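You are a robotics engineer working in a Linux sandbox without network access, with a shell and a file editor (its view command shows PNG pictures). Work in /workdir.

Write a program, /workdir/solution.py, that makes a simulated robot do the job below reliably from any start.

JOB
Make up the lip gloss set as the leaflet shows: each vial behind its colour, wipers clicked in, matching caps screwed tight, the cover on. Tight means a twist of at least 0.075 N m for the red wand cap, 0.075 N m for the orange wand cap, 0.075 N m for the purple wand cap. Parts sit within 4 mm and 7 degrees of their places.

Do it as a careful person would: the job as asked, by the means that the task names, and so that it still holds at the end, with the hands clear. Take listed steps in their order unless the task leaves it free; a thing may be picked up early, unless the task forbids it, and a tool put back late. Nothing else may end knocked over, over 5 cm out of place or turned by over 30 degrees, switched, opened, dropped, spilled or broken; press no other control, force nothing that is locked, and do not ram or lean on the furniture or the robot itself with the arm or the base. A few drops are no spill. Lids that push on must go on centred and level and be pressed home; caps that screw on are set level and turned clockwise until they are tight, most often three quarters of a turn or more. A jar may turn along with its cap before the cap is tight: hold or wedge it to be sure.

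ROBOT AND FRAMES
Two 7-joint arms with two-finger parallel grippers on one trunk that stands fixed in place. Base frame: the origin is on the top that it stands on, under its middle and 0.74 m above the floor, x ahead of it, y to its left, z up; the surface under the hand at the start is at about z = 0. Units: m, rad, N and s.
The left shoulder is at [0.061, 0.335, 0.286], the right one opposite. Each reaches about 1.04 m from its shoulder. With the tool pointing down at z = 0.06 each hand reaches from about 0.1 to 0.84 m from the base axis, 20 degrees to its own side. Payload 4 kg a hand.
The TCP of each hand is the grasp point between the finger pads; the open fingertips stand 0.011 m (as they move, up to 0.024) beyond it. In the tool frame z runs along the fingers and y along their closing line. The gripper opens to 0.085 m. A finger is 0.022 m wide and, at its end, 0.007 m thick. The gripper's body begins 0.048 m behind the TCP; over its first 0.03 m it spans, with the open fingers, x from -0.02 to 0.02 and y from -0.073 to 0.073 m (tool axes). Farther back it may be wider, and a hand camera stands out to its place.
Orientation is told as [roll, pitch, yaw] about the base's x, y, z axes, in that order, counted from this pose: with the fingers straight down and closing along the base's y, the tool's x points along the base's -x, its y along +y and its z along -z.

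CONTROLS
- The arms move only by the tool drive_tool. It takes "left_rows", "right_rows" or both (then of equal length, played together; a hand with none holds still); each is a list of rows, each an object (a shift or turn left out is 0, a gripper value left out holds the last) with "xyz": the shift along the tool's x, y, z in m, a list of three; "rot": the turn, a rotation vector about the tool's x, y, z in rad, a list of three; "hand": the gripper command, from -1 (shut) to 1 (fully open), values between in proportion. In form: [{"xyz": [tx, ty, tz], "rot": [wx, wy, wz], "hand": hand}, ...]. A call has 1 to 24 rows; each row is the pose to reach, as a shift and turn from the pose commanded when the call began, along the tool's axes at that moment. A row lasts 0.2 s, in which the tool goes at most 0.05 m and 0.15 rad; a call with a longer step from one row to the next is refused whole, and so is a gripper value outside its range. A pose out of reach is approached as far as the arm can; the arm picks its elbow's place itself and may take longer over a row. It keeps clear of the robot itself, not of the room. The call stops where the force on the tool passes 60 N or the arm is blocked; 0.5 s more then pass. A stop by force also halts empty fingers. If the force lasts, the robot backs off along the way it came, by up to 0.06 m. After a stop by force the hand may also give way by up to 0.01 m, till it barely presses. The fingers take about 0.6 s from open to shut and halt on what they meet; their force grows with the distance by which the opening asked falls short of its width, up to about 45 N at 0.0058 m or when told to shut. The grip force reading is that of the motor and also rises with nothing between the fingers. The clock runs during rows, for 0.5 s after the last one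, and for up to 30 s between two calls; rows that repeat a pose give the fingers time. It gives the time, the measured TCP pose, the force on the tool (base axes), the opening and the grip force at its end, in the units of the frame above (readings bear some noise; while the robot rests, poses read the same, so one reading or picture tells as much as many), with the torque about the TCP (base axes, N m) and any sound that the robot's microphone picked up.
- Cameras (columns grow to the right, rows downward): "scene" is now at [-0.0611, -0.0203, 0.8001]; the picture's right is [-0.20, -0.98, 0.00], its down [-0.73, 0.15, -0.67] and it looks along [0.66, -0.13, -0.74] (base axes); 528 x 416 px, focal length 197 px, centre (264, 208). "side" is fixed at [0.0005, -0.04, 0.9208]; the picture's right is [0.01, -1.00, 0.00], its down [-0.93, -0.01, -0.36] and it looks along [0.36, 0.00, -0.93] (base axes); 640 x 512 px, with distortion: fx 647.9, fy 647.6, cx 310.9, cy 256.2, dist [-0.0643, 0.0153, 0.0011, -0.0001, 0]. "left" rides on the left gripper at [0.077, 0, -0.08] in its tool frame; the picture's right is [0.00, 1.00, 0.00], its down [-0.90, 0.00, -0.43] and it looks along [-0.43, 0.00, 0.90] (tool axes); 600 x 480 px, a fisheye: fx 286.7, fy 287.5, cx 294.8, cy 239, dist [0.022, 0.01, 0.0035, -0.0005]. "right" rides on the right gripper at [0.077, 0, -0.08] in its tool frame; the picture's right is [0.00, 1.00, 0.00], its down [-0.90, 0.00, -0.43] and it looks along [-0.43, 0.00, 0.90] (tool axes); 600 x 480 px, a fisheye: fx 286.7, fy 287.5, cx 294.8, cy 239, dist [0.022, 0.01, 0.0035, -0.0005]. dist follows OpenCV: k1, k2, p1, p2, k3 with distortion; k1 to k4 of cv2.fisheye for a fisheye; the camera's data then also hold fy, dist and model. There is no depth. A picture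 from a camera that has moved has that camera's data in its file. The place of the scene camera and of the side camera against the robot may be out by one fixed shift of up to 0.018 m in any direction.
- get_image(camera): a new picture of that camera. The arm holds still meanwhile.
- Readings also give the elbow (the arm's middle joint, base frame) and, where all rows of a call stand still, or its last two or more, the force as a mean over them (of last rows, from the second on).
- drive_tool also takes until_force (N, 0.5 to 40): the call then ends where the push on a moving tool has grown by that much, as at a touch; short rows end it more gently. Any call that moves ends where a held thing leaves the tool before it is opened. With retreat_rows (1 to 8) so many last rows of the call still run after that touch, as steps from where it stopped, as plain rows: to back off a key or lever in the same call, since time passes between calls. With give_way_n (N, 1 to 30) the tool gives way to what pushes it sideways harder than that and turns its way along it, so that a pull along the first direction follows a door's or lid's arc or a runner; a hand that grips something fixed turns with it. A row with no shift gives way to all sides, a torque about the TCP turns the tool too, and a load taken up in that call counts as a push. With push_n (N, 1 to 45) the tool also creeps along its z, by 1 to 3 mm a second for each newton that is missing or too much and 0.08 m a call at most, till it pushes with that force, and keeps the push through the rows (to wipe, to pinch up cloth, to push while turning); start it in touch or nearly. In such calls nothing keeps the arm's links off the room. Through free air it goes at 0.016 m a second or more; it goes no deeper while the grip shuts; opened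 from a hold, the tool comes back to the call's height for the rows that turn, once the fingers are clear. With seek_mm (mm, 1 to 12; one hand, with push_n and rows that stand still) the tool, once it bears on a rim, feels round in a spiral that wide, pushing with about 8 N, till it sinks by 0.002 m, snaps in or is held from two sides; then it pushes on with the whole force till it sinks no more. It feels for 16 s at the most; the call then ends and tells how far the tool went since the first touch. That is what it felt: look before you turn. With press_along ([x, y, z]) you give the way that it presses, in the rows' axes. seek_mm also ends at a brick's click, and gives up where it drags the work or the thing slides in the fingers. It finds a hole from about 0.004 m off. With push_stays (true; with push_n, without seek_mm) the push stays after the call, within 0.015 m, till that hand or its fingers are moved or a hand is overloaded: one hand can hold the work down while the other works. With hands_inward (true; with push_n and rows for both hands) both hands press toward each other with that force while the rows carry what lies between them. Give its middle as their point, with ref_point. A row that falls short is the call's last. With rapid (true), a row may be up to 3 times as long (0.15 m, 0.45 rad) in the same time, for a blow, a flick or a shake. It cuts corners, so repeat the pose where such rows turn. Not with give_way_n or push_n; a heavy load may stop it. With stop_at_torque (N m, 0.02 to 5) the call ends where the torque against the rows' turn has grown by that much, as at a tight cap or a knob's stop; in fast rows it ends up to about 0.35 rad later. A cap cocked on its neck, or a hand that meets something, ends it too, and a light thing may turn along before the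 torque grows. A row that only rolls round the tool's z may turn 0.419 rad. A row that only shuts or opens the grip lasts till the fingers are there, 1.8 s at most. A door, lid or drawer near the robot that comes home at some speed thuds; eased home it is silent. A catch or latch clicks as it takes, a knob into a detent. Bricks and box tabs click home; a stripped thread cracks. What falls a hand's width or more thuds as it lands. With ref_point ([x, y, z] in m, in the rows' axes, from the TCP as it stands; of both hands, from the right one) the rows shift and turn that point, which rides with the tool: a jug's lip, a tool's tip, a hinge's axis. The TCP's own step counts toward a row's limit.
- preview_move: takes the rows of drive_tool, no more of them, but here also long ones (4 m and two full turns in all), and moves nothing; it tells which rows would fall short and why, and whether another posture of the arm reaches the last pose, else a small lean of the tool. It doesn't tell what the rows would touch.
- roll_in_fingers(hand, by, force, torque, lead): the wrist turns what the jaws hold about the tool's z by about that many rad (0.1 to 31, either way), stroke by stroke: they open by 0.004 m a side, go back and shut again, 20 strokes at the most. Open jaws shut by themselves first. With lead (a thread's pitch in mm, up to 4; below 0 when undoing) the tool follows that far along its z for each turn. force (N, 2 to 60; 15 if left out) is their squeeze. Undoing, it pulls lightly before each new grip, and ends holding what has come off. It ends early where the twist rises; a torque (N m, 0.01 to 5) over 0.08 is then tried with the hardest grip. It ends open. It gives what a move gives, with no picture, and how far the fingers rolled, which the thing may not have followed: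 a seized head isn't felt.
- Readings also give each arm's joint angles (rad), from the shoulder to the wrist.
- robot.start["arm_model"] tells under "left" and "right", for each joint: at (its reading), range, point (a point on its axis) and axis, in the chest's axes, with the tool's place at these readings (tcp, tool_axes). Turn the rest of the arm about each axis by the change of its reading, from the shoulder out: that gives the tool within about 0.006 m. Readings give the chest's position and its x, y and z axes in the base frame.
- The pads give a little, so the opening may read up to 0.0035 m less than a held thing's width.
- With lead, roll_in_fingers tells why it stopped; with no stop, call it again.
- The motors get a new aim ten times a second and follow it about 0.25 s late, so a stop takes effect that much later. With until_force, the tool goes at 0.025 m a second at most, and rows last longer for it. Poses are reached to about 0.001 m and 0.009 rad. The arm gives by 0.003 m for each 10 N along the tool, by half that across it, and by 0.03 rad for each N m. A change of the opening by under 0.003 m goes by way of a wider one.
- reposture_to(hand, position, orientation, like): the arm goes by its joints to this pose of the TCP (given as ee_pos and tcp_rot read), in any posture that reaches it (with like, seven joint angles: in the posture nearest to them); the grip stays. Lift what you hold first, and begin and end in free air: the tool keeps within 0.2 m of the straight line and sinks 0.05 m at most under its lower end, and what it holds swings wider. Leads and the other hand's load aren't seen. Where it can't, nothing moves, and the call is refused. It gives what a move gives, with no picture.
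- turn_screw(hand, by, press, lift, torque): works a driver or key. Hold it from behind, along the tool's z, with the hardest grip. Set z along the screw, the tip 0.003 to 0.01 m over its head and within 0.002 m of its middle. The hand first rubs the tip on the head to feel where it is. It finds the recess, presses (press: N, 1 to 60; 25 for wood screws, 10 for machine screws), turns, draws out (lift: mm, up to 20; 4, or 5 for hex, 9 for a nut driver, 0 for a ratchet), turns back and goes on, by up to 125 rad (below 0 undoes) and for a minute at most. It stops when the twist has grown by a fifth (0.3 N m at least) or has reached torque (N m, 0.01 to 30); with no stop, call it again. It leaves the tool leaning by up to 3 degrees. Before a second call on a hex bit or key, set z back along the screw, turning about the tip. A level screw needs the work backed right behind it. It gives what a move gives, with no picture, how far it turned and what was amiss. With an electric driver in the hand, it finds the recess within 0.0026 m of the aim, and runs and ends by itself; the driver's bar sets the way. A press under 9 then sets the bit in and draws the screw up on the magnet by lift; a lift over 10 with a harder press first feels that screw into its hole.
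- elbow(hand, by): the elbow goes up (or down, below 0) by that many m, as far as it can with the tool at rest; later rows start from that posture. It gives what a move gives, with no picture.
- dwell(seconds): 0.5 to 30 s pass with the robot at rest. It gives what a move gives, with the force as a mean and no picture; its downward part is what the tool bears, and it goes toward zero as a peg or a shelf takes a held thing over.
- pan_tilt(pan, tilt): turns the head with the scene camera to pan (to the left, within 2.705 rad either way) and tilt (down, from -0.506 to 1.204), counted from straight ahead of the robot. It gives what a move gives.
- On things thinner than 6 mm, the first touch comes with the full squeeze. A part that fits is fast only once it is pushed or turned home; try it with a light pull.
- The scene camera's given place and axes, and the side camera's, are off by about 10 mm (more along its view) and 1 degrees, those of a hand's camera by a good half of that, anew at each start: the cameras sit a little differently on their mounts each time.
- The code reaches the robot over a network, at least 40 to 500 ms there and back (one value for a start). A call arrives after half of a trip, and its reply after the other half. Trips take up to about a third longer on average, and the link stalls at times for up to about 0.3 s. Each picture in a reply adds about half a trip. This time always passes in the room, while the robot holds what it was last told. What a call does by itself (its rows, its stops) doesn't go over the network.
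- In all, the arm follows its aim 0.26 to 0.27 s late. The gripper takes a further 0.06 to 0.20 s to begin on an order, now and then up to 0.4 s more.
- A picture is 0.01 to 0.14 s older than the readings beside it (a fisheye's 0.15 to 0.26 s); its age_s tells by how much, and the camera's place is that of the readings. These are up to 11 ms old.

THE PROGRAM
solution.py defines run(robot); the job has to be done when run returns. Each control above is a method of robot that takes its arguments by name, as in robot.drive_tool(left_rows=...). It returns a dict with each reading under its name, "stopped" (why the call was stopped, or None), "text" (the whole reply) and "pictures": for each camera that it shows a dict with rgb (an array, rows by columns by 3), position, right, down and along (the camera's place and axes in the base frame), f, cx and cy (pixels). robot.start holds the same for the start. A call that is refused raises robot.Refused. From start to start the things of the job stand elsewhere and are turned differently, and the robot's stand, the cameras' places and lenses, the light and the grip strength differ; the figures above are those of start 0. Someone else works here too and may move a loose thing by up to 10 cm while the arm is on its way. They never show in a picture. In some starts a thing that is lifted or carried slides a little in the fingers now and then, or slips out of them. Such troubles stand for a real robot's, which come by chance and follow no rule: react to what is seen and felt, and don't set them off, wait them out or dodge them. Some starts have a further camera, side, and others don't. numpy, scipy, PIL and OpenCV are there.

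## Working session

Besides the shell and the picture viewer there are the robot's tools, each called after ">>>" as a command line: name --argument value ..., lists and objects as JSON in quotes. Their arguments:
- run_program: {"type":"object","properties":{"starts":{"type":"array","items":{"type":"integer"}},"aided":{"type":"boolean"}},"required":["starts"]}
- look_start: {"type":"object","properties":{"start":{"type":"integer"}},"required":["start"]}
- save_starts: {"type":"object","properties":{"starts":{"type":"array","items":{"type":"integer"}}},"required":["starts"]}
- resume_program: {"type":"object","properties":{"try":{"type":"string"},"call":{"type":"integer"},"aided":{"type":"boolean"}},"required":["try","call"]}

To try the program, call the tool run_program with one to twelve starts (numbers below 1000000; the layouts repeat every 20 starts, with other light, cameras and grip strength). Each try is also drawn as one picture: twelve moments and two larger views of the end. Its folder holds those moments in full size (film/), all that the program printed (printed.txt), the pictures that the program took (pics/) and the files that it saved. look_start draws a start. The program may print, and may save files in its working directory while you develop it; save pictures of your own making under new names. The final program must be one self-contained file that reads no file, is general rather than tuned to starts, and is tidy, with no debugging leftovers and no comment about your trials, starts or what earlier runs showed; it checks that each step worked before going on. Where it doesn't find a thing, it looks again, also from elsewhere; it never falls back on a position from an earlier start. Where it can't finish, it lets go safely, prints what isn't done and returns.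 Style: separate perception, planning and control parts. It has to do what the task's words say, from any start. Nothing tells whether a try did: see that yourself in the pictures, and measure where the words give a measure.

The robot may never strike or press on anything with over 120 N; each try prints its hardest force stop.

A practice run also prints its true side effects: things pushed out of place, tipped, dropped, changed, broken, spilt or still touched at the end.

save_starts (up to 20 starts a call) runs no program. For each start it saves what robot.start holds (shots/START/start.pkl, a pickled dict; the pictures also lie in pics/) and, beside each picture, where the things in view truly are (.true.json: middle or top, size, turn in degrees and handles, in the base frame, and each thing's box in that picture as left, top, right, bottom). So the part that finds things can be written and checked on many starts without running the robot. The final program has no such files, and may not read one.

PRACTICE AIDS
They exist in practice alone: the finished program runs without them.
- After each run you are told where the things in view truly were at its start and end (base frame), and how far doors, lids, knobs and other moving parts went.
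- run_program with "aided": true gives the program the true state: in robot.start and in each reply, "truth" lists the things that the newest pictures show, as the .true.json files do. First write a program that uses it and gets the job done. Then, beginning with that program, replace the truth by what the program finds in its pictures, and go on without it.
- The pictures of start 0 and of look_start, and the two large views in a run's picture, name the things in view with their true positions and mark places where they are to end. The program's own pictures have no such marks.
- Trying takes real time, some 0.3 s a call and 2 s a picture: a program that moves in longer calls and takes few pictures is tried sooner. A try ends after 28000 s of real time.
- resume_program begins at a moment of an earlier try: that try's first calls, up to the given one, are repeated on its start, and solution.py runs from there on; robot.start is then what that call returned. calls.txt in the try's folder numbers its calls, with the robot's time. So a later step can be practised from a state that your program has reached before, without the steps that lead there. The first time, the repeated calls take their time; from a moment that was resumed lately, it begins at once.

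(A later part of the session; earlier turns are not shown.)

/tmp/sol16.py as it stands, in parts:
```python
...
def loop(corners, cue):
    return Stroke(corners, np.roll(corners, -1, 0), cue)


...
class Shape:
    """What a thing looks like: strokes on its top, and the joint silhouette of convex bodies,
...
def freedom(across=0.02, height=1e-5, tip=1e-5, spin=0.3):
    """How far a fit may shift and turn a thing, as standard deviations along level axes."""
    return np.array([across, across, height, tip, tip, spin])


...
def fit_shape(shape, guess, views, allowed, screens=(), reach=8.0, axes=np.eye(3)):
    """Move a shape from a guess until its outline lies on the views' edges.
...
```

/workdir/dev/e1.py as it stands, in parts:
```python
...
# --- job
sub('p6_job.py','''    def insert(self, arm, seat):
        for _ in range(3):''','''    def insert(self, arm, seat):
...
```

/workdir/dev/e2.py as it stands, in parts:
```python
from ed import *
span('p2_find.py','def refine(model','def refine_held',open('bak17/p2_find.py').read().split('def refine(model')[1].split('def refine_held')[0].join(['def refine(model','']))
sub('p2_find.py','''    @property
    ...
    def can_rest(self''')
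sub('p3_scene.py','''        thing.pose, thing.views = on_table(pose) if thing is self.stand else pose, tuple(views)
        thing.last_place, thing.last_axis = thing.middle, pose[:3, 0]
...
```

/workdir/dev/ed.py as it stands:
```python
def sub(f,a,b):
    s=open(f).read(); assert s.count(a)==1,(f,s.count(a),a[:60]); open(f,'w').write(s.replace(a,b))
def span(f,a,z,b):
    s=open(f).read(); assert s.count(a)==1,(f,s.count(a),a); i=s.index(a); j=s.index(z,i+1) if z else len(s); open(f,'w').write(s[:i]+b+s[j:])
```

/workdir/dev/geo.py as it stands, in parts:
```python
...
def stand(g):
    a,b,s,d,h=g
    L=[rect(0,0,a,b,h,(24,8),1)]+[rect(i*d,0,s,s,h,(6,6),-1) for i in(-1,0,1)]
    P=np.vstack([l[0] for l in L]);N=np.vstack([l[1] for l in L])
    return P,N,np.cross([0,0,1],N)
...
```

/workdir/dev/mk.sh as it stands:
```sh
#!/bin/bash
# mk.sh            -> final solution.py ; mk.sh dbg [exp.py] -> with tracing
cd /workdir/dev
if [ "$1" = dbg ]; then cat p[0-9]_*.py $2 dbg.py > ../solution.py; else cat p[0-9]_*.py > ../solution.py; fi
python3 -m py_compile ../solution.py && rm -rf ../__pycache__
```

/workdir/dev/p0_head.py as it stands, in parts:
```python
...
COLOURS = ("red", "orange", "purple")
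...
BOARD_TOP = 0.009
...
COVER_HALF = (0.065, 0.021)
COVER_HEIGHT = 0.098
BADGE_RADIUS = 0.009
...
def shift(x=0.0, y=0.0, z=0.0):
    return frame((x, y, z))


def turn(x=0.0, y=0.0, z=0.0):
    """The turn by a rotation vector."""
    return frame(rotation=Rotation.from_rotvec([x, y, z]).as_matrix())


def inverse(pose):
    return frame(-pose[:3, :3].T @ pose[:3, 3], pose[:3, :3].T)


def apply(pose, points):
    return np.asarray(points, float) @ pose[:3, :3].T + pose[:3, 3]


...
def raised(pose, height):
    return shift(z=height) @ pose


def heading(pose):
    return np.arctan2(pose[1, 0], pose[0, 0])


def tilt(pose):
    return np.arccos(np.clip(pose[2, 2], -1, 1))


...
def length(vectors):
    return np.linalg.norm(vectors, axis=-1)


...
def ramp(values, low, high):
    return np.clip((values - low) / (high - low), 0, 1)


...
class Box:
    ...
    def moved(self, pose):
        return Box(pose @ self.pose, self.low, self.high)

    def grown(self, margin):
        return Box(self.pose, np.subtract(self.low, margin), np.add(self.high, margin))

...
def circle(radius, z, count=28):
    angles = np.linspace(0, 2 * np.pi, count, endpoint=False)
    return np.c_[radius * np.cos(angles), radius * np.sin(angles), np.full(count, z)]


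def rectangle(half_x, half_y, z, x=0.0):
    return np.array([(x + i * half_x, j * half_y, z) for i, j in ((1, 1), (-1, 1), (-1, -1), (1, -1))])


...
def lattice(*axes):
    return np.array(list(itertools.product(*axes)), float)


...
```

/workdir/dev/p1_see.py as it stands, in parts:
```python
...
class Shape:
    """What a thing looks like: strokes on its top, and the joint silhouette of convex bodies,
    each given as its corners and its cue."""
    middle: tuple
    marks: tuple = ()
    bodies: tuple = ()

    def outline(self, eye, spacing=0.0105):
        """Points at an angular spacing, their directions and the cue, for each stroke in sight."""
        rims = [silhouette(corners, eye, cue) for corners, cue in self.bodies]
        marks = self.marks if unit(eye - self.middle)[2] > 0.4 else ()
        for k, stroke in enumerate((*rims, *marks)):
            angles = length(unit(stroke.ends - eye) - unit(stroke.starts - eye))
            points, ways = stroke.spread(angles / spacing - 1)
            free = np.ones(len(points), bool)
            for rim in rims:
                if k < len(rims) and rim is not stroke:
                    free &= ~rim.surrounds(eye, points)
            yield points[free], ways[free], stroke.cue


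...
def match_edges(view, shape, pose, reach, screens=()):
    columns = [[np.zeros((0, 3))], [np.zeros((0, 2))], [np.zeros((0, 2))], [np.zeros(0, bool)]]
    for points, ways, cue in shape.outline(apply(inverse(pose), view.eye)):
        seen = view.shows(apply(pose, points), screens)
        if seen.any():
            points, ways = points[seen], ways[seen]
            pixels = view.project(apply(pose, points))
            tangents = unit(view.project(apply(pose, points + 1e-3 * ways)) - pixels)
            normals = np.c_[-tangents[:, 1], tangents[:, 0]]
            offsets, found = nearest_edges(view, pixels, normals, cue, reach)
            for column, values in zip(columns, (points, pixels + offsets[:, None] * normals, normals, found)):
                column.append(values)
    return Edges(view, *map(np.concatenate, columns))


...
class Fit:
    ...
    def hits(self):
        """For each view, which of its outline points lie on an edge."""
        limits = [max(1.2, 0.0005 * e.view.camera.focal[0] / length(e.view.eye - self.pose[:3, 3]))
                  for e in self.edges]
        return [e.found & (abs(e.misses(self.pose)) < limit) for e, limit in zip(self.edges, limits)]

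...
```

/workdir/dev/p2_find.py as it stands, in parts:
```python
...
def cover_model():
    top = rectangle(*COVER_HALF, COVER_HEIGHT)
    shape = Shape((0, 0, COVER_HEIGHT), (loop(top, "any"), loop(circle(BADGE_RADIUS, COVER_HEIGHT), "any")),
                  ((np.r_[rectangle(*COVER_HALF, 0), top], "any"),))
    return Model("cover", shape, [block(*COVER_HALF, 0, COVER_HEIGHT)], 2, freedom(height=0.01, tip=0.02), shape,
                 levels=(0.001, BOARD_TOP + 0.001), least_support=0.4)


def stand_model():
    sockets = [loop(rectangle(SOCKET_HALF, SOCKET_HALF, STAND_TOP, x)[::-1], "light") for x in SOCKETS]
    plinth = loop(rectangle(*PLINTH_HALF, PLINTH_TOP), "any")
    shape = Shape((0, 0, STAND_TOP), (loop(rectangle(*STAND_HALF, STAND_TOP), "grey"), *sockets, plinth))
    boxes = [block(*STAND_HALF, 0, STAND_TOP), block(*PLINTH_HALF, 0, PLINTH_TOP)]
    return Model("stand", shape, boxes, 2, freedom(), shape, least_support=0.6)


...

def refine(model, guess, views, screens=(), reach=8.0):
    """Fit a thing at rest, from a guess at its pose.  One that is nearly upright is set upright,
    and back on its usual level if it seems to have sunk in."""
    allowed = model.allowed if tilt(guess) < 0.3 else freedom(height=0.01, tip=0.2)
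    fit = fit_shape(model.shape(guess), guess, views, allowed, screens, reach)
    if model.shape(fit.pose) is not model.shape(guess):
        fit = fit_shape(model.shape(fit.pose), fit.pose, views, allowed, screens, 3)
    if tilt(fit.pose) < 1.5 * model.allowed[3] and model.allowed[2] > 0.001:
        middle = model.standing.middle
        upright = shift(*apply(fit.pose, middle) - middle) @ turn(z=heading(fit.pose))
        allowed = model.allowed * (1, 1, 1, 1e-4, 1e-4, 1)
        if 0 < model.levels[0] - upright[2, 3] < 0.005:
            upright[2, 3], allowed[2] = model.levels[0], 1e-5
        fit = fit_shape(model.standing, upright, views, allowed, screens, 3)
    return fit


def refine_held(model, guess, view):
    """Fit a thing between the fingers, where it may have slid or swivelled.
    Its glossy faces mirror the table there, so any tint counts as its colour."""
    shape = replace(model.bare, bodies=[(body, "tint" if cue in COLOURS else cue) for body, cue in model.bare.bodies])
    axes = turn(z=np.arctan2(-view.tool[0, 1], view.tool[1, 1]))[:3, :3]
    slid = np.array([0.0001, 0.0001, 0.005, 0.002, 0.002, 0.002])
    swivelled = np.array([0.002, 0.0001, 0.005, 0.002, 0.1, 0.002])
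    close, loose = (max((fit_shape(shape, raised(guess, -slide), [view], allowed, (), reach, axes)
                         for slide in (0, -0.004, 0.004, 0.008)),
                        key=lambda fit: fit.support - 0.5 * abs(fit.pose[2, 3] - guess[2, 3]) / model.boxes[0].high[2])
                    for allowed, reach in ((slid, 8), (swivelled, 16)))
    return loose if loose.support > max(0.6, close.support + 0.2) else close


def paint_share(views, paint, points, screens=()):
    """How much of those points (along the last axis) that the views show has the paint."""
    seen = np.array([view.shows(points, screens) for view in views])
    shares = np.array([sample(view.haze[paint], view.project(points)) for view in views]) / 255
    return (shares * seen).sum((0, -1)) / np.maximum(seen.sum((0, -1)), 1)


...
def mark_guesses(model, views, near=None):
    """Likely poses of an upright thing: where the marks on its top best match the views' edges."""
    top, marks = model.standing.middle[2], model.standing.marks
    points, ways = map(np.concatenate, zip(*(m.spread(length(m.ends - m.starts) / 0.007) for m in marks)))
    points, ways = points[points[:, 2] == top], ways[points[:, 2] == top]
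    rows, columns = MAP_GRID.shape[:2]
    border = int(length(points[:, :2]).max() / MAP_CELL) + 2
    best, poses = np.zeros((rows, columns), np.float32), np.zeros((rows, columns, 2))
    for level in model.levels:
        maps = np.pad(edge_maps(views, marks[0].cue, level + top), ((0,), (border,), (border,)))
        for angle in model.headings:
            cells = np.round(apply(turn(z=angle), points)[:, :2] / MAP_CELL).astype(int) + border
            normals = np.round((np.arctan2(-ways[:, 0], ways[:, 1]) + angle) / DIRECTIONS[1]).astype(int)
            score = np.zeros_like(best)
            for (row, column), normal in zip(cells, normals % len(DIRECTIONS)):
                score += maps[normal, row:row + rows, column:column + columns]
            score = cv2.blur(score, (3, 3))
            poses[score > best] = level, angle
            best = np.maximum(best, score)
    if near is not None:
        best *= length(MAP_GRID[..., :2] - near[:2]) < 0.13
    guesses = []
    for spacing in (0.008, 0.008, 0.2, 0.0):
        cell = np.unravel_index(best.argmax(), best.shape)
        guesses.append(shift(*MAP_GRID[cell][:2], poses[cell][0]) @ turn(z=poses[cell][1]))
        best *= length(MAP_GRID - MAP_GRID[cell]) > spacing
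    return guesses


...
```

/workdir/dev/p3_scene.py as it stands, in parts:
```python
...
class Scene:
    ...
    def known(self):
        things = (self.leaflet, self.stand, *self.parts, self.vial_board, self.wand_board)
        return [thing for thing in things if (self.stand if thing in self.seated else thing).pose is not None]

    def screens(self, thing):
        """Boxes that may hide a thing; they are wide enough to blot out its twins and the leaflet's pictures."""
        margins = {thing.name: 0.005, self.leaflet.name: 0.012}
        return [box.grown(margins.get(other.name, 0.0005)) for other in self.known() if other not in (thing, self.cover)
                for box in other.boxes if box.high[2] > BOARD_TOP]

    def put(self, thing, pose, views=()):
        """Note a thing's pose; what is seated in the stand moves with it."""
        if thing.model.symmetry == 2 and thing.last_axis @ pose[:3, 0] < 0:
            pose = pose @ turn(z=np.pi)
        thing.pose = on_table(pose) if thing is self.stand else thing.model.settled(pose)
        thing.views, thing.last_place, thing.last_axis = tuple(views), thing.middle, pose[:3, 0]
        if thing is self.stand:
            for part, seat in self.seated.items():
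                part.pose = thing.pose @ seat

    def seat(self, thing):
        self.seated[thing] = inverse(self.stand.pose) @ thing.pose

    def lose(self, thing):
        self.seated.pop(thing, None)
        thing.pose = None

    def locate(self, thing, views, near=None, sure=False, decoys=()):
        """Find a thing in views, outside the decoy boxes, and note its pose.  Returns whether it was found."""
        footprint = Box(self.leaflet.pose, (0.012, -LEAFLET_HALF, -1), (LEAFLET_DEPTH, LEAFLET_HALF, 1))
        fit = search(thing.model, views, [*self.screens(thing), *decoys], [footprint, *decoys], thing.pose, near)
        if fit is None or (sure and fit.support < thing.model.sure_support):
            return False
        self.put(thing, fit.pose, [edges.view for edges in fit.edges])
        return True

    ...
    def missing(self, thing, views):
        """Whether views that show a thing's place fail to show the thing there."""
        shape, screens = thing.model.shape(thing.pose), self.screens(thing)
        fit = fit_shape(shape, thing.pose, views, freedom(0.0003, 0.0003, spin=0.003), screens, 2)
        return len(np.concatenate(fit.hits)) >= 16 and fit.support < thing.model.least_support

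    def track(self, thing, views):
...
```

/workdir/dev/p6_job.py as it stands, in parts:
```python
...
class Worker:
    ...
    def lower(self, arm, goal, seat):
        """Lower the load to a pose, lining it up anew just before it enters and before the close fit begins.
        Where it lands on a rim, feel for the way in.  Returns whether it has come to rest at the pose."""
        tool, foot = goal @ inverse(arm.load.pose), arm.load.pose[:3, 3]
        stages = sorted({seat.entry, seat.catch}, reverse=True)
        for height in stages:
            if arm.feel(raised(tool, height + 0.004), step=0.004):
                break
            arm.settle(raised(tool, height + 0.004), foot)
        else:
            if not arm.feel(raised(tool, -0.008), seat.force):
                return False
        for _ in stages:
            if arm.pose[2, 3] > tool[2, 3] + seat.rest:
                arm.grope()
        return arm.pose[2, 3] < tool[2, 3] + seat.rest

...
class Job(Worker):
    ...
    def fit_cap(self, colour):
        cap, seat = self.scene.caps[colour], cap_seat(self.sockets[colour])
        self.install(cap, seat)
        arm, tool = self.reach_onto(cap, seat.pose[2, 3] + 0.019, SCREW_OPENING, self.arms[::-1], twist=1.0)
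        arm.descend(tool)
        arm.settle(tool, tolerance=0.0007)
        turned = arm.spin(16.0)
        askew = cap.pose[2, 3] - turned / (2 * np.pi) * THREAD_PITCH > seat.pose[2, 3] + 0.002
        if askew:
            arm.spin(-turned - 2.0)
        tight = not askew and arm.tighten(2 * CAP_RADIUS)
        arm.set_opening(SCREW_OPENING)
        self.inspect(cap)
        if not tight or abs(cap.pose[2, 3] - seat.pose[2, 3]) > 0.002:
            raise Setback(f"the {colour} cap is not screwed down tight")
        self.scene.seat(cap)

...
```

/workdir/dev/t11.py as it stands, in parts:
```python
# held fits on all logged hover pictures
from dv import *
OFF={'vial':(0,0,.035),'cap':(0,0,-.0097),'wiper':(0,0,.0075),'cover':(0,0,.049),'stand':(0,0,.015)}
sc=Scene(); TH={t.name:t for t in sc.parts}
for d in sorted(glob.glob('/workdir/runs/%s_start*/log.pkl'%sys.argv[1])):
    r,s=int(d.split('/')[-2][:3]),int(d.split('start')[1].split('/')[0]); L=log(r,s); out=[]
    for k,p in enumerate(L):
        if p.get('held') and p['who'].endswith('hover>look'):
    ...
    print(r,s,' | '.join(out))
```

```bash
cd /workdir/dev; cat > e3.py <<'E'
from ed import *
sub('p2_find.py','''    shape = Shape((0, 0, COVER_HEIGHT), (loop(top, "any"), loop(circle(BADGE_RADIUS, COVER_HEIGHT), "any")),
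                  ((np.r_[rectangle(*COVER_HALF, 0), top], "any"),))
''','''    badge = loop(circle(BADGE_RADIUS, COVER_HEIGHT, 90), "any")
    shape = Shape((0, 0, COVER_HEIGHT), (loop(top, "any"), badge), ((np.r_[rectangle(*COVER_HALF, 0), top], "any"),))
''')
sub('p2_find.py','''    points, ways = points[points[:, 2] == top], ways[points[:, 2] == top]
''','''    distinct = [k for k in np.unique(np.round(points / 0.003), axis=0, return_index=True)[1] if points[k, 2] == top]
    points, ways = points[distinct], ways[distinct]
''')
span('p2_find.py','def refine(model','def paint_share','''def refine(model, guess, views, screens=(), reach=8.0):
    """Fit a thing at rest, from a guess at its pose.  Unless the views speak against it, one that is nearly
    upright is set upright, and back on its usual level if it seems to have sunk in."""
    allowed = model.allowed if tilt(guess) < 0.3 else freedom(height=0.01, tip=0.2)
    fit = fit_shape(model.shape(guess), guess, views, allowed, screens, reach)
    if model.shape(fit.pose) is not model.shape(guess):
        fit = fit_shape(model.shape(fit.pose), fit.pose, views, allowed, screens, 3)
    if tilt(fit.pose) > 0.1 or model.allowed[2] < 0.001:
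        return fit
    middle = model.standing.middle
    pose = shift(*apply(fit.pose, middle) - middle) @ turn(z=heading(fit.pose))
    allowed = model.allowed * (1, 1, 1, 1e-4, 1e-4, 1)
    if 0 < model.levels[0] - pose[2, 3] < 0.005:
        pose[2, 3], allowed[2] = model.levels[0], 1e-5
    upright = fit_shape(model.standing, pose, views, allowed, screens, 5)
    return upright if tilt(fit.pose) < 1.5 * model.allowed[3] or upright.support > fit.support - 0.05 else fit


def refine_held(model, guess, view):
    """Fit a thing between the fingers, where it may have slid or swivelled; the more so, the better it has to fit.
    Its glossy faces mirror the table there, so any tint counts as its colour."""
    def merit(fit):
        change = inverse(guess) @ fit.pose
        return fit.support - 20 * abs(change[2, 3]) - 0.1 * ramp(tilt(change), 0.005, 0.02)

    shape = replace(model.bare, bodies=[(body, "tint" if cue in COLOURS else cue) for body, cue in model.bare.bodies])
    axes = turn(z=np.arctan2(-view.tool[0, 1], view.tool[1, 1]))[:3, :3]
    slid = np.array([0.0001, 0.0001, 0.005, 0.002, 0.002, 0.002])
    swivelled = np.array([0.002, 0.0001, 0.005, 0.002, 0.1, 0.002])
    fits = [fit_shape(shape, raised(guess, -slide), [view], slid, (), 8, axes) for slide in (0, -0.004, 0.004, 0.008)]
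    for slide, angle in lattice((0, 0.005), (0, -0.08, 0.08)):
        start = raised(view.tool @ turn(y=angle) @ inverse(view.tool) @ guess, -slide)
        fits.append(fit_shape(shape, start, [view], swivelled, (), 12, axes))
    return max(fits, key=merit)


''')
E
python3 e3.py; export OMP_NUM_THREADS=1; python3 t11.py '01[367]' | tr '|' '\n' | grep -vE '\[ ?-?[01]\.[0-9 ]* +-?[01]\.[0-9 ]* +-?[01]\.[0-9 ]*\] t[01]/' > o1.txt &  python3 t20.py '01[2-8]'; wait; cat o1.txt
```

```text
/013_start0/ sup 0.79 True err [-0.7 -0.8  0.7] tilt 0.0/0 | held 0.79 [-1.59 -0.58 -1.31] [-0.1 -0.3 -0.3] re 0.3 re 0.2
013_start13/ sup 0.91 True err [0.1 0.2 0. ] tilt 0.0/0 | held 0.83 [-0.49  0.02  0.26] [ 0.1  0.2 -0. ] re 0.1 re 0.1
016_start14/ sup 0.93 True err [-0.3  0.2  0. ] tilt 0.0/0 | held 0.81 [-0.84  0.22  0.43] [ 0.   0.7 -0.1] re 0.1 re 0.8
016_start17/ sup 0.89 True err [ 0.4  0.5 -0.2] tilt 0.0/0 | held 0.85 [-0.49  0.25 -1.94] [ 0.   0.  -0.1] re 0.1 re 0.1
/016_start2/ sup 0.94 True err [ 0.4  0.2 -0.3] tilt 0.0/0 | held 0.91 [1.78 0.06 0.78] [ 0.  -1.4 -0.1] re 0.0 re 0.0
/016_start3/ sup 0.94 True err [ 0.5 -0.5 -0. ] tilt 0.0/0 | held 0.86 [-0.01 -0.21  0.65] [-0.   0.3 -0.1] re 0.0 re 2.1
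/016_start4/ sup 0.97 True err [-0.   0.2 -0.6] tilt 0.0/0 | held 0.85 [-0.23 -0.42  0.31] [-0.   0.1 -0.1] re 0.2 re 0.1
/017_start7/ sup 0.95 True err [0.4 0.1 0.4] tilt 0.0/0
/017_start8/ sup 0.90 True err [-0.6 -0.3 -0.1] tilt 0.0/0
018_start20/ sup 0.86 True err [ 0.2 -0.2 -0.1] tilt 0.0/0 | held 0.89 [-0.3   0.03 -0.22] [ 0.  -0.2  0.1] re 0.0 re 0.5
018_start21/ sup 0.89 True err [ 0.5 -0.   0. ] tilt 0.0/0 | held 0.84 [ 0.13 -0.1   0.15] [-0.   0.2  0.1] re 0.1 re 0.1
018_start28/ sup 0.82 True err [-0.3 -0.5 -0. ] tilt 0.0/0 | held 0.88 [ 0.73  0.05 -0.12] [ 0.  -0.   0.2] re 0.1 re 0.2
018_start31/ sup 0.95 True err [ 0.5  0.2 -0.2] tilt 0.0/0 | held 0.78 [-1.56  0.94  0.68] [ 0.1  2.4 -0.3] re 0.2 re 0.3
018_start35/ sup 0.95 True err [-0.3  0.  -0.1] tilt 0.0/0 | held 0.79 [0.25 0.07 0.51] [ 0.  -0.2  0. ] re 0.0 re 0.0
018_start36/ sup 0.95 True err [0.4 0.1 0.4] tilt 0.0/0 | held 0.87 [ 0.01 -0.15  0.85] [-0. -0. -0.] re 0.1 re 0.2
 26:rvi 0.95 [-1.6  0.9 -2.1] t1/1 
 27:rvi 0.93 [-2.   1.8 -2.2] t0/1 
 28:rvi 0.93 [-2.7  2.1 -2.9] t1/1 
 29:rvi 0.98 [-1.7  1.1 -2.7] t1/1 
 30:rvi 0.95 [-2.6  1.7 -2.8] t1/1 
 31:rvi 0.95 [-2.5  0.8 -2.2] t1/1 
 32:rvi 0.95 [-2.   1.3 -2.9] t1/1 
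 33:rvi 0.95 [-2.7  2.3 -2.7] t1/1 
 38:rvi 0.97 [-2.7  2.  -2.9] t1/1 
 39:rvi 0.95 [-2.5  1.9 -2.7] t1/1 
 40:rvi 0.98 [-2.6  1.4 -3.2] t1/1 
 55:pvi 0.96 [-1.7  1.4 -2. ] t1/1 
 38:pvi 0.87 [-2.   1.9 -3.7] t2/1 
 39:pvi 0.95 [-3.   2.3 -3.3] t2/1 
 40:pvi 0.95 [-2.3  1.7 -3.5] t2/1 
 41:pvi 0.93 [-2.2  1.8 -3.6] t1/1 
 42:pvi 0.95 [-1.5  1.4 -2.8] t1/1 
 43:pvi 0.98 [-2.1  1.3 -2.9] t1/1 
 44:pvi 0.93 [-1.7  1.6 -2.8] t1/1 
 45:pvi 0.97 [-2.7  2.  -3.6] t2/1 
 58:wwi 0.70 [-0.2 -0.2 -0.1] t3/2 
 72:rca 0.84 [ 0.2 -0.6 -0.7] t2/0 
 28:rvi 0.98 [-2.   0.6 -1.3] t2/0 
 72:wwi 0.83 [0.5 0.2 1.9] t3/1 
 37:pvi 0.93 [-1.5  0.4 -2.2] t0/0 
 55:wwi 0.96 [ 2.1 -1.4  0.7] t1/0 
 62:wwi 0.82 [-1.6 -2.6 -5.9] t1/14 
 65:wwi 0.76 [ -3.   -1.2 -10.2] t0/11 
 68:wwi 0.76 [-3.6 -1.3 -8.3] t0/11 
 94:wwi 0.81 [ 2.  -1.3  1.4] t2/1 
 123:oca 0.68 [ 3.6 -2.3 -1. ] t0/4 
 124:oca 0.69 [ 6.5 -4.2 -1.8] t0/11 
 125:oca 0.67 [ 7.2 -4.9 -1.1] t0/19 
```

```bash
cd /workdir/dev; cat > e4.py <<'E'
from ed import *
sub('p2_find.py','''        return fit.support - 20 * abs(change[2, 3]) - 0.1 * ramp(tilt(change), 0.005, 0.02)
''','''        doubt = 280 * abs(change[2, 3]) + 1.4 * ramp(tilt(change) + 20 * length(change[:2, 3]), 0.01, 0.02)
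        return fit.support - doubt / np.sqrt(len(fit.hits[0]) + 1)
''')
# riders: seated parts hide the stand's outline wherever the stand goes
sub('p1_see.py','''    each given as its corners and its cue."""
    middle: tuple
    marks: tuple = ()
    bodies: tuple = ()
''','''    each given as its corners and its cue.  Its riders are boxes that it carries and that hide parts of it."""
    middle: tuple
    marks: tuple = ()
    bodies: tuple = ()
    riders: tuple = ()
''')
sub('p1_see.py','''    for points, ways, cue in shape.outline(apply(inverse(pose), view.eye)):
''','''    screens = [*screens, *(box.moved(pose) for box in shape.riders)]
    for points, ways, cue in shape.outline(apply(inverse(pose), view.eye)):
''')
span('p3_scene.py','    def screens(self','    def put(self','''    def screens(self, thing):
        """Boxes that may hide a thing; they are wide enough to blot out its twins and the leaflet's pictures."""
        margins = {thing.name: 0.005, self.leaflet.name: 0.012}
        exempt = [thing, self.cover, *(self.seated if thing is self.stand else ())]
        return [box.grown(margins.get(other.name, 0.0005)) for other in self.known() if other not in exempt
                for box in other.boxes if box.high[2] > BOARD_TOP]

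''')
span('p3_scene.py','    def seat(self','    def locate(self','''    def seat(self, thing, seated=True):
        """Note whether a part rides with the stand."""
        self.seated.pop(thing, None)
        if seated:
            self.seated[thing] = inverse(self.stand.pose) @ thing.pose
        self.stand.model.standing.riders = [box.grown(0.0005).moved(seat) for part, seat in self.seated.items()
                                            if part is not self.cover for box in part.model.boxes]

    def lose(self, thing):
        self.seat(thing, False)
        thing.pose = None

''')
sub('p3_scene.py','''        self.seated.pop(thing, None)
        return self.locate(thing, views)''','''        self.seat(thing, False)
        return self.locate(thing, views)''')
sub('p3_scene.py','fit.support < thing.model.least_support\n','fit.support < 0.7 * thing.model.least_support\n')
sub('p2_find.py','freedom(), shape, least_support=0.6)','freedom(), shape, least_support=0.55)')
sub('p6_job.py','''abs(cap.pose[2, 3] - seat.pose[2, 3]) > 0.002:''','''cap.pose[2, 3] > seat.pose[2, 3] + 0.0022:''')
sub('p6_job.py','''raised(tool, -0.008), seat.force''','''raised(tool, -0.011), seat.force''')
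E
python3 e4.py; grep -n "screens(stand)\|screens(thing)\|seated" p[4-6]*.py | cut -c1-170; export OMP_NUM_THREADS=1; python3 t11.py '01[67]' | tr '|' '\n' | grep -vE '\[ ?-?[01]\.[0-9 ]* +-?[01]\.[0-9 ]* +-?[01]\.[0-9 ]*\] t[01]/' > o1.txt &  python3 t20.py '01[2-8]' | cut -d'|' -f2; wait; cat o1.txt; grep -h -B1 -A12 -E "CONF (stand|cover) False sup 0.(24|34|31)" ../runs/01[5678]*/trace.txt | grep -E "CONF|LOC" | cut -c1-140
```

```text
p4_plan.py:322:        hosts = [other for other in self.scene.seated if length(other.pose[:2, 3] - goal[:2, 3]) < 0.005]
p4_plan.py:422:            tool = self.viewpoint(arm, points, self.scene.screens(stand), height=height, cost=lambda tool: (
p4_plan.py:429:        ignored = [self.scene.stand, *self.scene.seated]
p4_plan.py:442:        obstacles = self.space(self.arms[0], ignored=[thing, *self.scene.seated]).obstacles
p6_job.py:108:                views += self.look_at(points, self.scene.screens(thing), views, self.free_arms()[:1 if k else 2])
p6_job.py:259:        """Bring an empty hand straight over a seated thing.  Returns the arm and the tool pose at
p6_job.py:327:        views, screens = list(stand.views), self.scene.screens(stand)
 held 0.79 [-1.59 -0.58 -1.31] [-0.1 -0.3 -0.3] re 0.3 re 0.2
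 held 0.83 [-0.49  0.02  0.26] [ 0.1  0.2 -0. ] re 0.1 re 0.1
 held 0.83 [-1.9   0.13  0.31] [ 0.   1.2 -0.2] re 0.2 re 0.2
 held 0.85 [-0.48  0.24 -1.96] [ 0.  0. -0.] re 0.1 re 0.1
 held 0.91 [1.78 0.06 0.78] [ 0.  -1.4 -0.1] re 0.0 re 0.0
 held 0.86 [-0.01 -0.21  0.65] [-0.   0.3 -0.1] re 0.0 re 2.1
 held 0.85 [-0.23 -0.42  0.31] [-0.   0.1 -0.1] re 0.2 re 0.1
/017_start7/ sup 0.95 True err [0.4 0.1 0.4] tilt 0.0/0
/017_start8/ sup 0.90 True err [-0.6 -0.3 -0.1] tilt 0.0/0
 held 0.89 [-0.3   0.03 -0.22] [ 0.  -0.2  0.1] re 0.0 re 0.5
 held 0.84 [ 0.13 -0.1   0.15] [-0.   0.2  0.1] re 0.1 re 0.1
 held 0.85 [0.37 0.1  0.05] [0.  0.1 0.1] re 0.4 re 0.5
 held 0.78 [-1.56  0.94  0.68] [ 0.1  2.4 -0.3] re 0.2 re 0.3
 held 0.79 [0.25 0.07 0.51] [ 0.  -0.2  0. ] re 0.0 re 0.0
 held 0.87 [ 0.01 -0.15  0.85] [-0. -0. -0.] re 0.1 re 0.2
 62:wwi 0.53 [ 0.5 -1.5  2.2] t0/14 
 65:wwi 0.70 [-2.6 -0.9 -8.1] t0/11 
 68:wwi 0.72 [-3.4 -1.1 -6.6] t0/11 
 123:oca 0.68 [ 3.6 -2.3 -1. ] t0/4 
 124:oca 0.69 [ 6.5 -4.2 -1.8] t0/11 
 125:oca 0.62 [10.  -6.5 -1.7] t0/19 
  CONF stand False sup 0.24/177 [282.4 152.4   0. ] [  0.    0.  101.1] ERR [ 8.4 -9.6 -0. ] yaw 100.0 tilt 0
  LOC stand [39, 40] True sup 0.78 1.1s [273.9 161.5   0. ] [ 0.   0.  99.2] ERR [-0.1 -0.5  0. ] yaw 100.0 tilt 0
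  CONF stand True sup 0.84/183 [273.8 161.7   0. ] [ 0.   0.  99.5] ERR [-0.2 -0.3  0. ] yaw 100.0 tilt 0
  CONF stand False sup 0.34/122 [161.   19.6   0. ] [ 0.   0.  76.6] ERR [ 1.  -2.4  0. ] yaw 78.0 tilt 0
  LOC stand [64, 65] True sup 0.89 0.1s [160.4  22.3   0. ] [ 0.   0.  77.9] ERR [0.4 0.3 0. ] yaw 78.0 tilt 0
  CONF stand True sup 0.76/119 [160.4  22.3   0. ] [ 0.   0.  77.8] ERR [0.4 0.3 0. ] yaw 78.0 tilt 0
  CONF cover False sup 0.31/283 [ 291.5 -151.4   11.6] [ 1.5 -3.  72.5] ERR [-146.1  -13.2   30.6] yaw -79.0 tilt 96
  LOC cover [135, 136] False none 2.0s
  LOC cover [138, 137] True sup 0.66 1.7s [478.5 -19.5  -1.6] [-1.7  1.7 89.2] ERR [ 39.1 123.   17.3] yaw -79.0 tilt 96
```

```bash
cd /workdir/dev; python3 - <<'E'
from ed import *
sub('p2_find.py','np.sqrt(len(fit.hits[0]) + 1)','np.sqrt(np.clip(len(fit.hits[0]), 16, 120))')
E
cat t15.py; export OMP_NUM_THREADS=1; python3 t20.py '01[2-8]' | cut -d'|' -f2 | grep held | cut -c1-80 > o1.txt & python3 t15.py 15:1 15:9 16:2 16:3 16:4 16:12 16:14 16:17 17:5 17:6 17:7 17:8 17:9 17:10 18:20 18:21 18:28 18:31 18:35 18:36 | cut -c1-250; wait; cat o1.txt
```

```text
# locate_all on logged survey views
from dv import *
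NAMES={'stand':'gloss stand','leaflet':'gloss set leaflet','cover':'clear cover','wiper':'white wiper'}
OFF={'vial':(0,0,.035),'cap':(0,0,-.0097),'wiper':(0,0,.0075),'cover':(0,0,.049),'stand':(0,0,.015),'leaflet':(.0965,0,.133),'board':(0,0,0)}
for a in sys.argv[1:]:
    r,s=map(int,a.split(':')); V=[v for v in loadviews(r,s,slice(23)) if 'survey' in v.info['who'] or 'calibrate' in v.info['who']]
    T=[t for v in V for t in v.info['truth'] or []]+truth(s%20); sc=Scene(); t0=time.time()
    sc.put(sc.stand,tpose([t for t in T if t['name']=='gloss stand'][0])); sc.locate_all(V); out=[]; used=[]
    for th in (sc.leaflet,*sc.parts,sc.vial_board,sc.wand_board):
        if th.pose is None: out.append(th.name+' NONE'); continue
        n=NAMES.get(th.name,th.name.replace(' cap',' wand cap') if 'cap' in th.name else th.name.replace(' vial',' gloss vial'))
        c=apply(th.pose,OFF[th.model.kind]); t=min((t for t in T if t['name']==n),key=lambda t:length(c-t['centre']))
        e=length((c-t['centre'])[:2 if th.model.kind=='board' else 3])*1e3
        out.append('%s%.0f%s%s'%(th.model.kind[:2],e,'T' if tilt(th.pose)>.05 else '','DUP' if t['centre'] in used else '')); used.append(t['centre'])
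    print(a,*out,'%.0fs'%(time.time()-t0),flush=True)
15:1 le6 vi0 vi1 vi1 ca1 ca1 ca1 wi1 wi1 wi1 co0 bo1 bo0 28s
 held 0.79 [-1.59 -0.58 -1.31] [-0.1 -0.3 -0.3] re 0.3 re 0.2
 held 0.83 [-0.49  0.02  0.26] [ 0.1  0.2 -0. ] re 0.1 re 0.1
 held 0.74 [-0.12  0.15  0.21] [ 0.   0.1 -0.1] re 0.1 re 1.4
 held 0.85 [-0.48  0.24 -1.96] [ 0.  0. -0.] re 0.1 re 0.1
 held 0.91 [1.78 0.06 0.78] [ 0.  -1.4 -0.1] re 0.0 re 0.0
 held 0.86 [-0.01 -0.21  0.65] [-0.   0.3 -0.1] re 0.0 re 2.1
 held 0.84 [-0.02 -0.44  0.33] [-0.   0.  -0.1] re 0.3 re 0.3
 held 0.89 [-0.3   0.03 -0.22] [ 0.  -0.2  0.1] re 0.0 re 0.5
 held 0.84 [ 0.13 -0.1   0.15] [-0.   0.2  0.1] re 0.1 re 0.1
 held 0.85 [0.37 0.1  0.05] [0.  0.1 0.1] re 0.4 re 0.5
 held 0.78 [-1.56  0.94  0.68] [ 0.1  2.4 -0.3] re 0.2 re 0.3
 held 0.79 [0.25 0.07 0.51] [ 0.  -0.2  0. ] re 0.0 re 0.0
 held 0.87 [ 0.01 -0.15  0.85] [-0. -0. -0.] re 0.1 re 0.2Traceback (most recent call last):
  File "/workdir/dev/t15.py", line 6, in <module>
    r,s=map(int,a.split(':')); V=[v for v in loadviews(r,s,slice(23)) if 'survey' in v.info['who'] or 'calibrate' in v.info['who']]
                                             ~~~~~~~~~^^^^^^^^^^^^^^^
  File "/workdir/dev/dv.py", line 23, in loadviews
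    for p in log(r,s)[sel]:
             ~~~^^^^^
  File "/workdir/dev/m.py", line 20, in log
    return pickle.load(open(glob.glob(f'/workdir/runs/{r:03d}_start{s}/log.pkl')[0],'rb'))
                            ~~~~~~~~~~~~~~~~~~~~~~~~~~~~~~~~~~~~~~~~~~~~~~~~~~~~^^^
IndexError: list index out of range
```

```bash
cd /workdir/dev; sed -i "s/    print(a,\*out,/    out.append('cover sup %.2f'%refine(sc.cover.model,sc.cover.pose,sc.cover.views,sc.screens(sc.cover),2).support if sc.cover.pose is not None else '')\n    print(a,*out,/" t15.py; export OMP_NUM_THREADS=1; python3 t15.py 16:2 16:3 16:4 16:12 16:14 16:17 17:5 17:6 17:7 > o1.txt & python3 t15.py 17:8 17:9 17:10 18:20 18:21 18:28 18:31 18:35 18:36; wait; cat o1.txt
```

```text
17:8 le3 vi0 vi0 vi0 ca1 ca0 ca1 wi1 wi0 wi0 co1 bo1 bo2 cover sup 0.84 20s
17:9 le5 vi1 vi1 vi1 ca1 ca1 ca1 wi1 wi1 wi0 co1 bo0 bo0 cover sup 0.88 32s
17:10 le3 vi1 vi1 vi1 ca1 ca1 ca1 wi1 wi0 wi0 co1 bo2 bo1 cover sup 0.93 21s
18:20 le3 vi1 vi1 vi1 ca1 ca1 ca1 wi1 wi0 wi1 co0 bo2 bo2 cover sup 0.91 22s
18:21 le6 vi1 vi1 vi1 ca1 ca1 ca1 wi1 wi1 wi1 co0 bo1 bo1 cover sup 0.93 26s
18:28 le5 vi1 vi2 vi1 ca1 ca1 ca1 wi1 wi1 wi1 co1 bo1 bo2 cover sup 0.84 19s
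18:31 le3 vi1 vi0 vi0 ca1 ca0 ca1 wi1 wi1 wi1 co0 bo1 bo1 cover sup 0.88 27s
18:35 le4 vi1 vi1 vi1 ca1 ca0 ca1 wi1 wi1 wi0 co0 bo0 bo1 cover sup 0.92 24s
18:36 le4 vi1 vi1 vi1 ca1 ca1 ca1 wi0 wi1 wi1 co1 bo1 bo1 cover sup 0.91 39s
16:2 le6 vi0 vi0 vi0 ca1 ca2 ca3 wi1 wi1 wi1 co0 bo0 bo1 cover sup 0.94 20s
16:3 le10 vi1 vi1 vi1 ca0 ca2 ca1 wi0 wi0 wi0 co1 bo1 bo0 cover sup 0.92 29s
16:4 le3 vi0 vi0 vi1 ca1 ca0 ca1 wi1 wi1 wi1 co1 bo1 bo1 cover sup 0.93 24s
16:12 le3 vi1 vi0 vi1 ca1 ca1 ca1 wi1 wi0 wi1 co0 bo1 bo1 cover sup 0.88 28s
16:14 le2 vi0 vi1 vi0 ca1 ca1 ca1 wi1 wi1 wi1 co0 bo1 bo1 cover sup 0.89 28s
16:17 le2 vi1 vi0 vi1 ca1 ca1 ca1 wi1 wi1 wi1 co1 bo1 bo1 cover sup 0.80 29s
17:5 le5 vi1 vi0 vi0 ca1 ca1 ca1 wi1 wi0 wi1 co1 bo1 bo1 cover sup 0.92 18s
17:6 le6 vi1 vi1 vi0 ca1 ca1 ca1 wi1 wi1 wi1 co1 bo0 bo1 cover sup 0.96 24s
17:7 le8 vi0 vi0 vi1 ca1 ca1 ca2 wi0 wi0 wi1 co1 bo1 bo1 cover sup 0.93 30s
```

```bash
cd /workdir/dev; python3 - <<'E'
from ed import *
sub('p2_find.py','levels=(0.001, BOARD_TOP + 0.001), least_support=0.4)','levels=(0.001, BOARD_TOP + 0.001))')
E
./mk.sh dbg; free -m
```

```text
               total        used        free      shared  buff/cache   available
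Mem:            3984         363        3250          13         601        3621
Swap:              0           0           0
```

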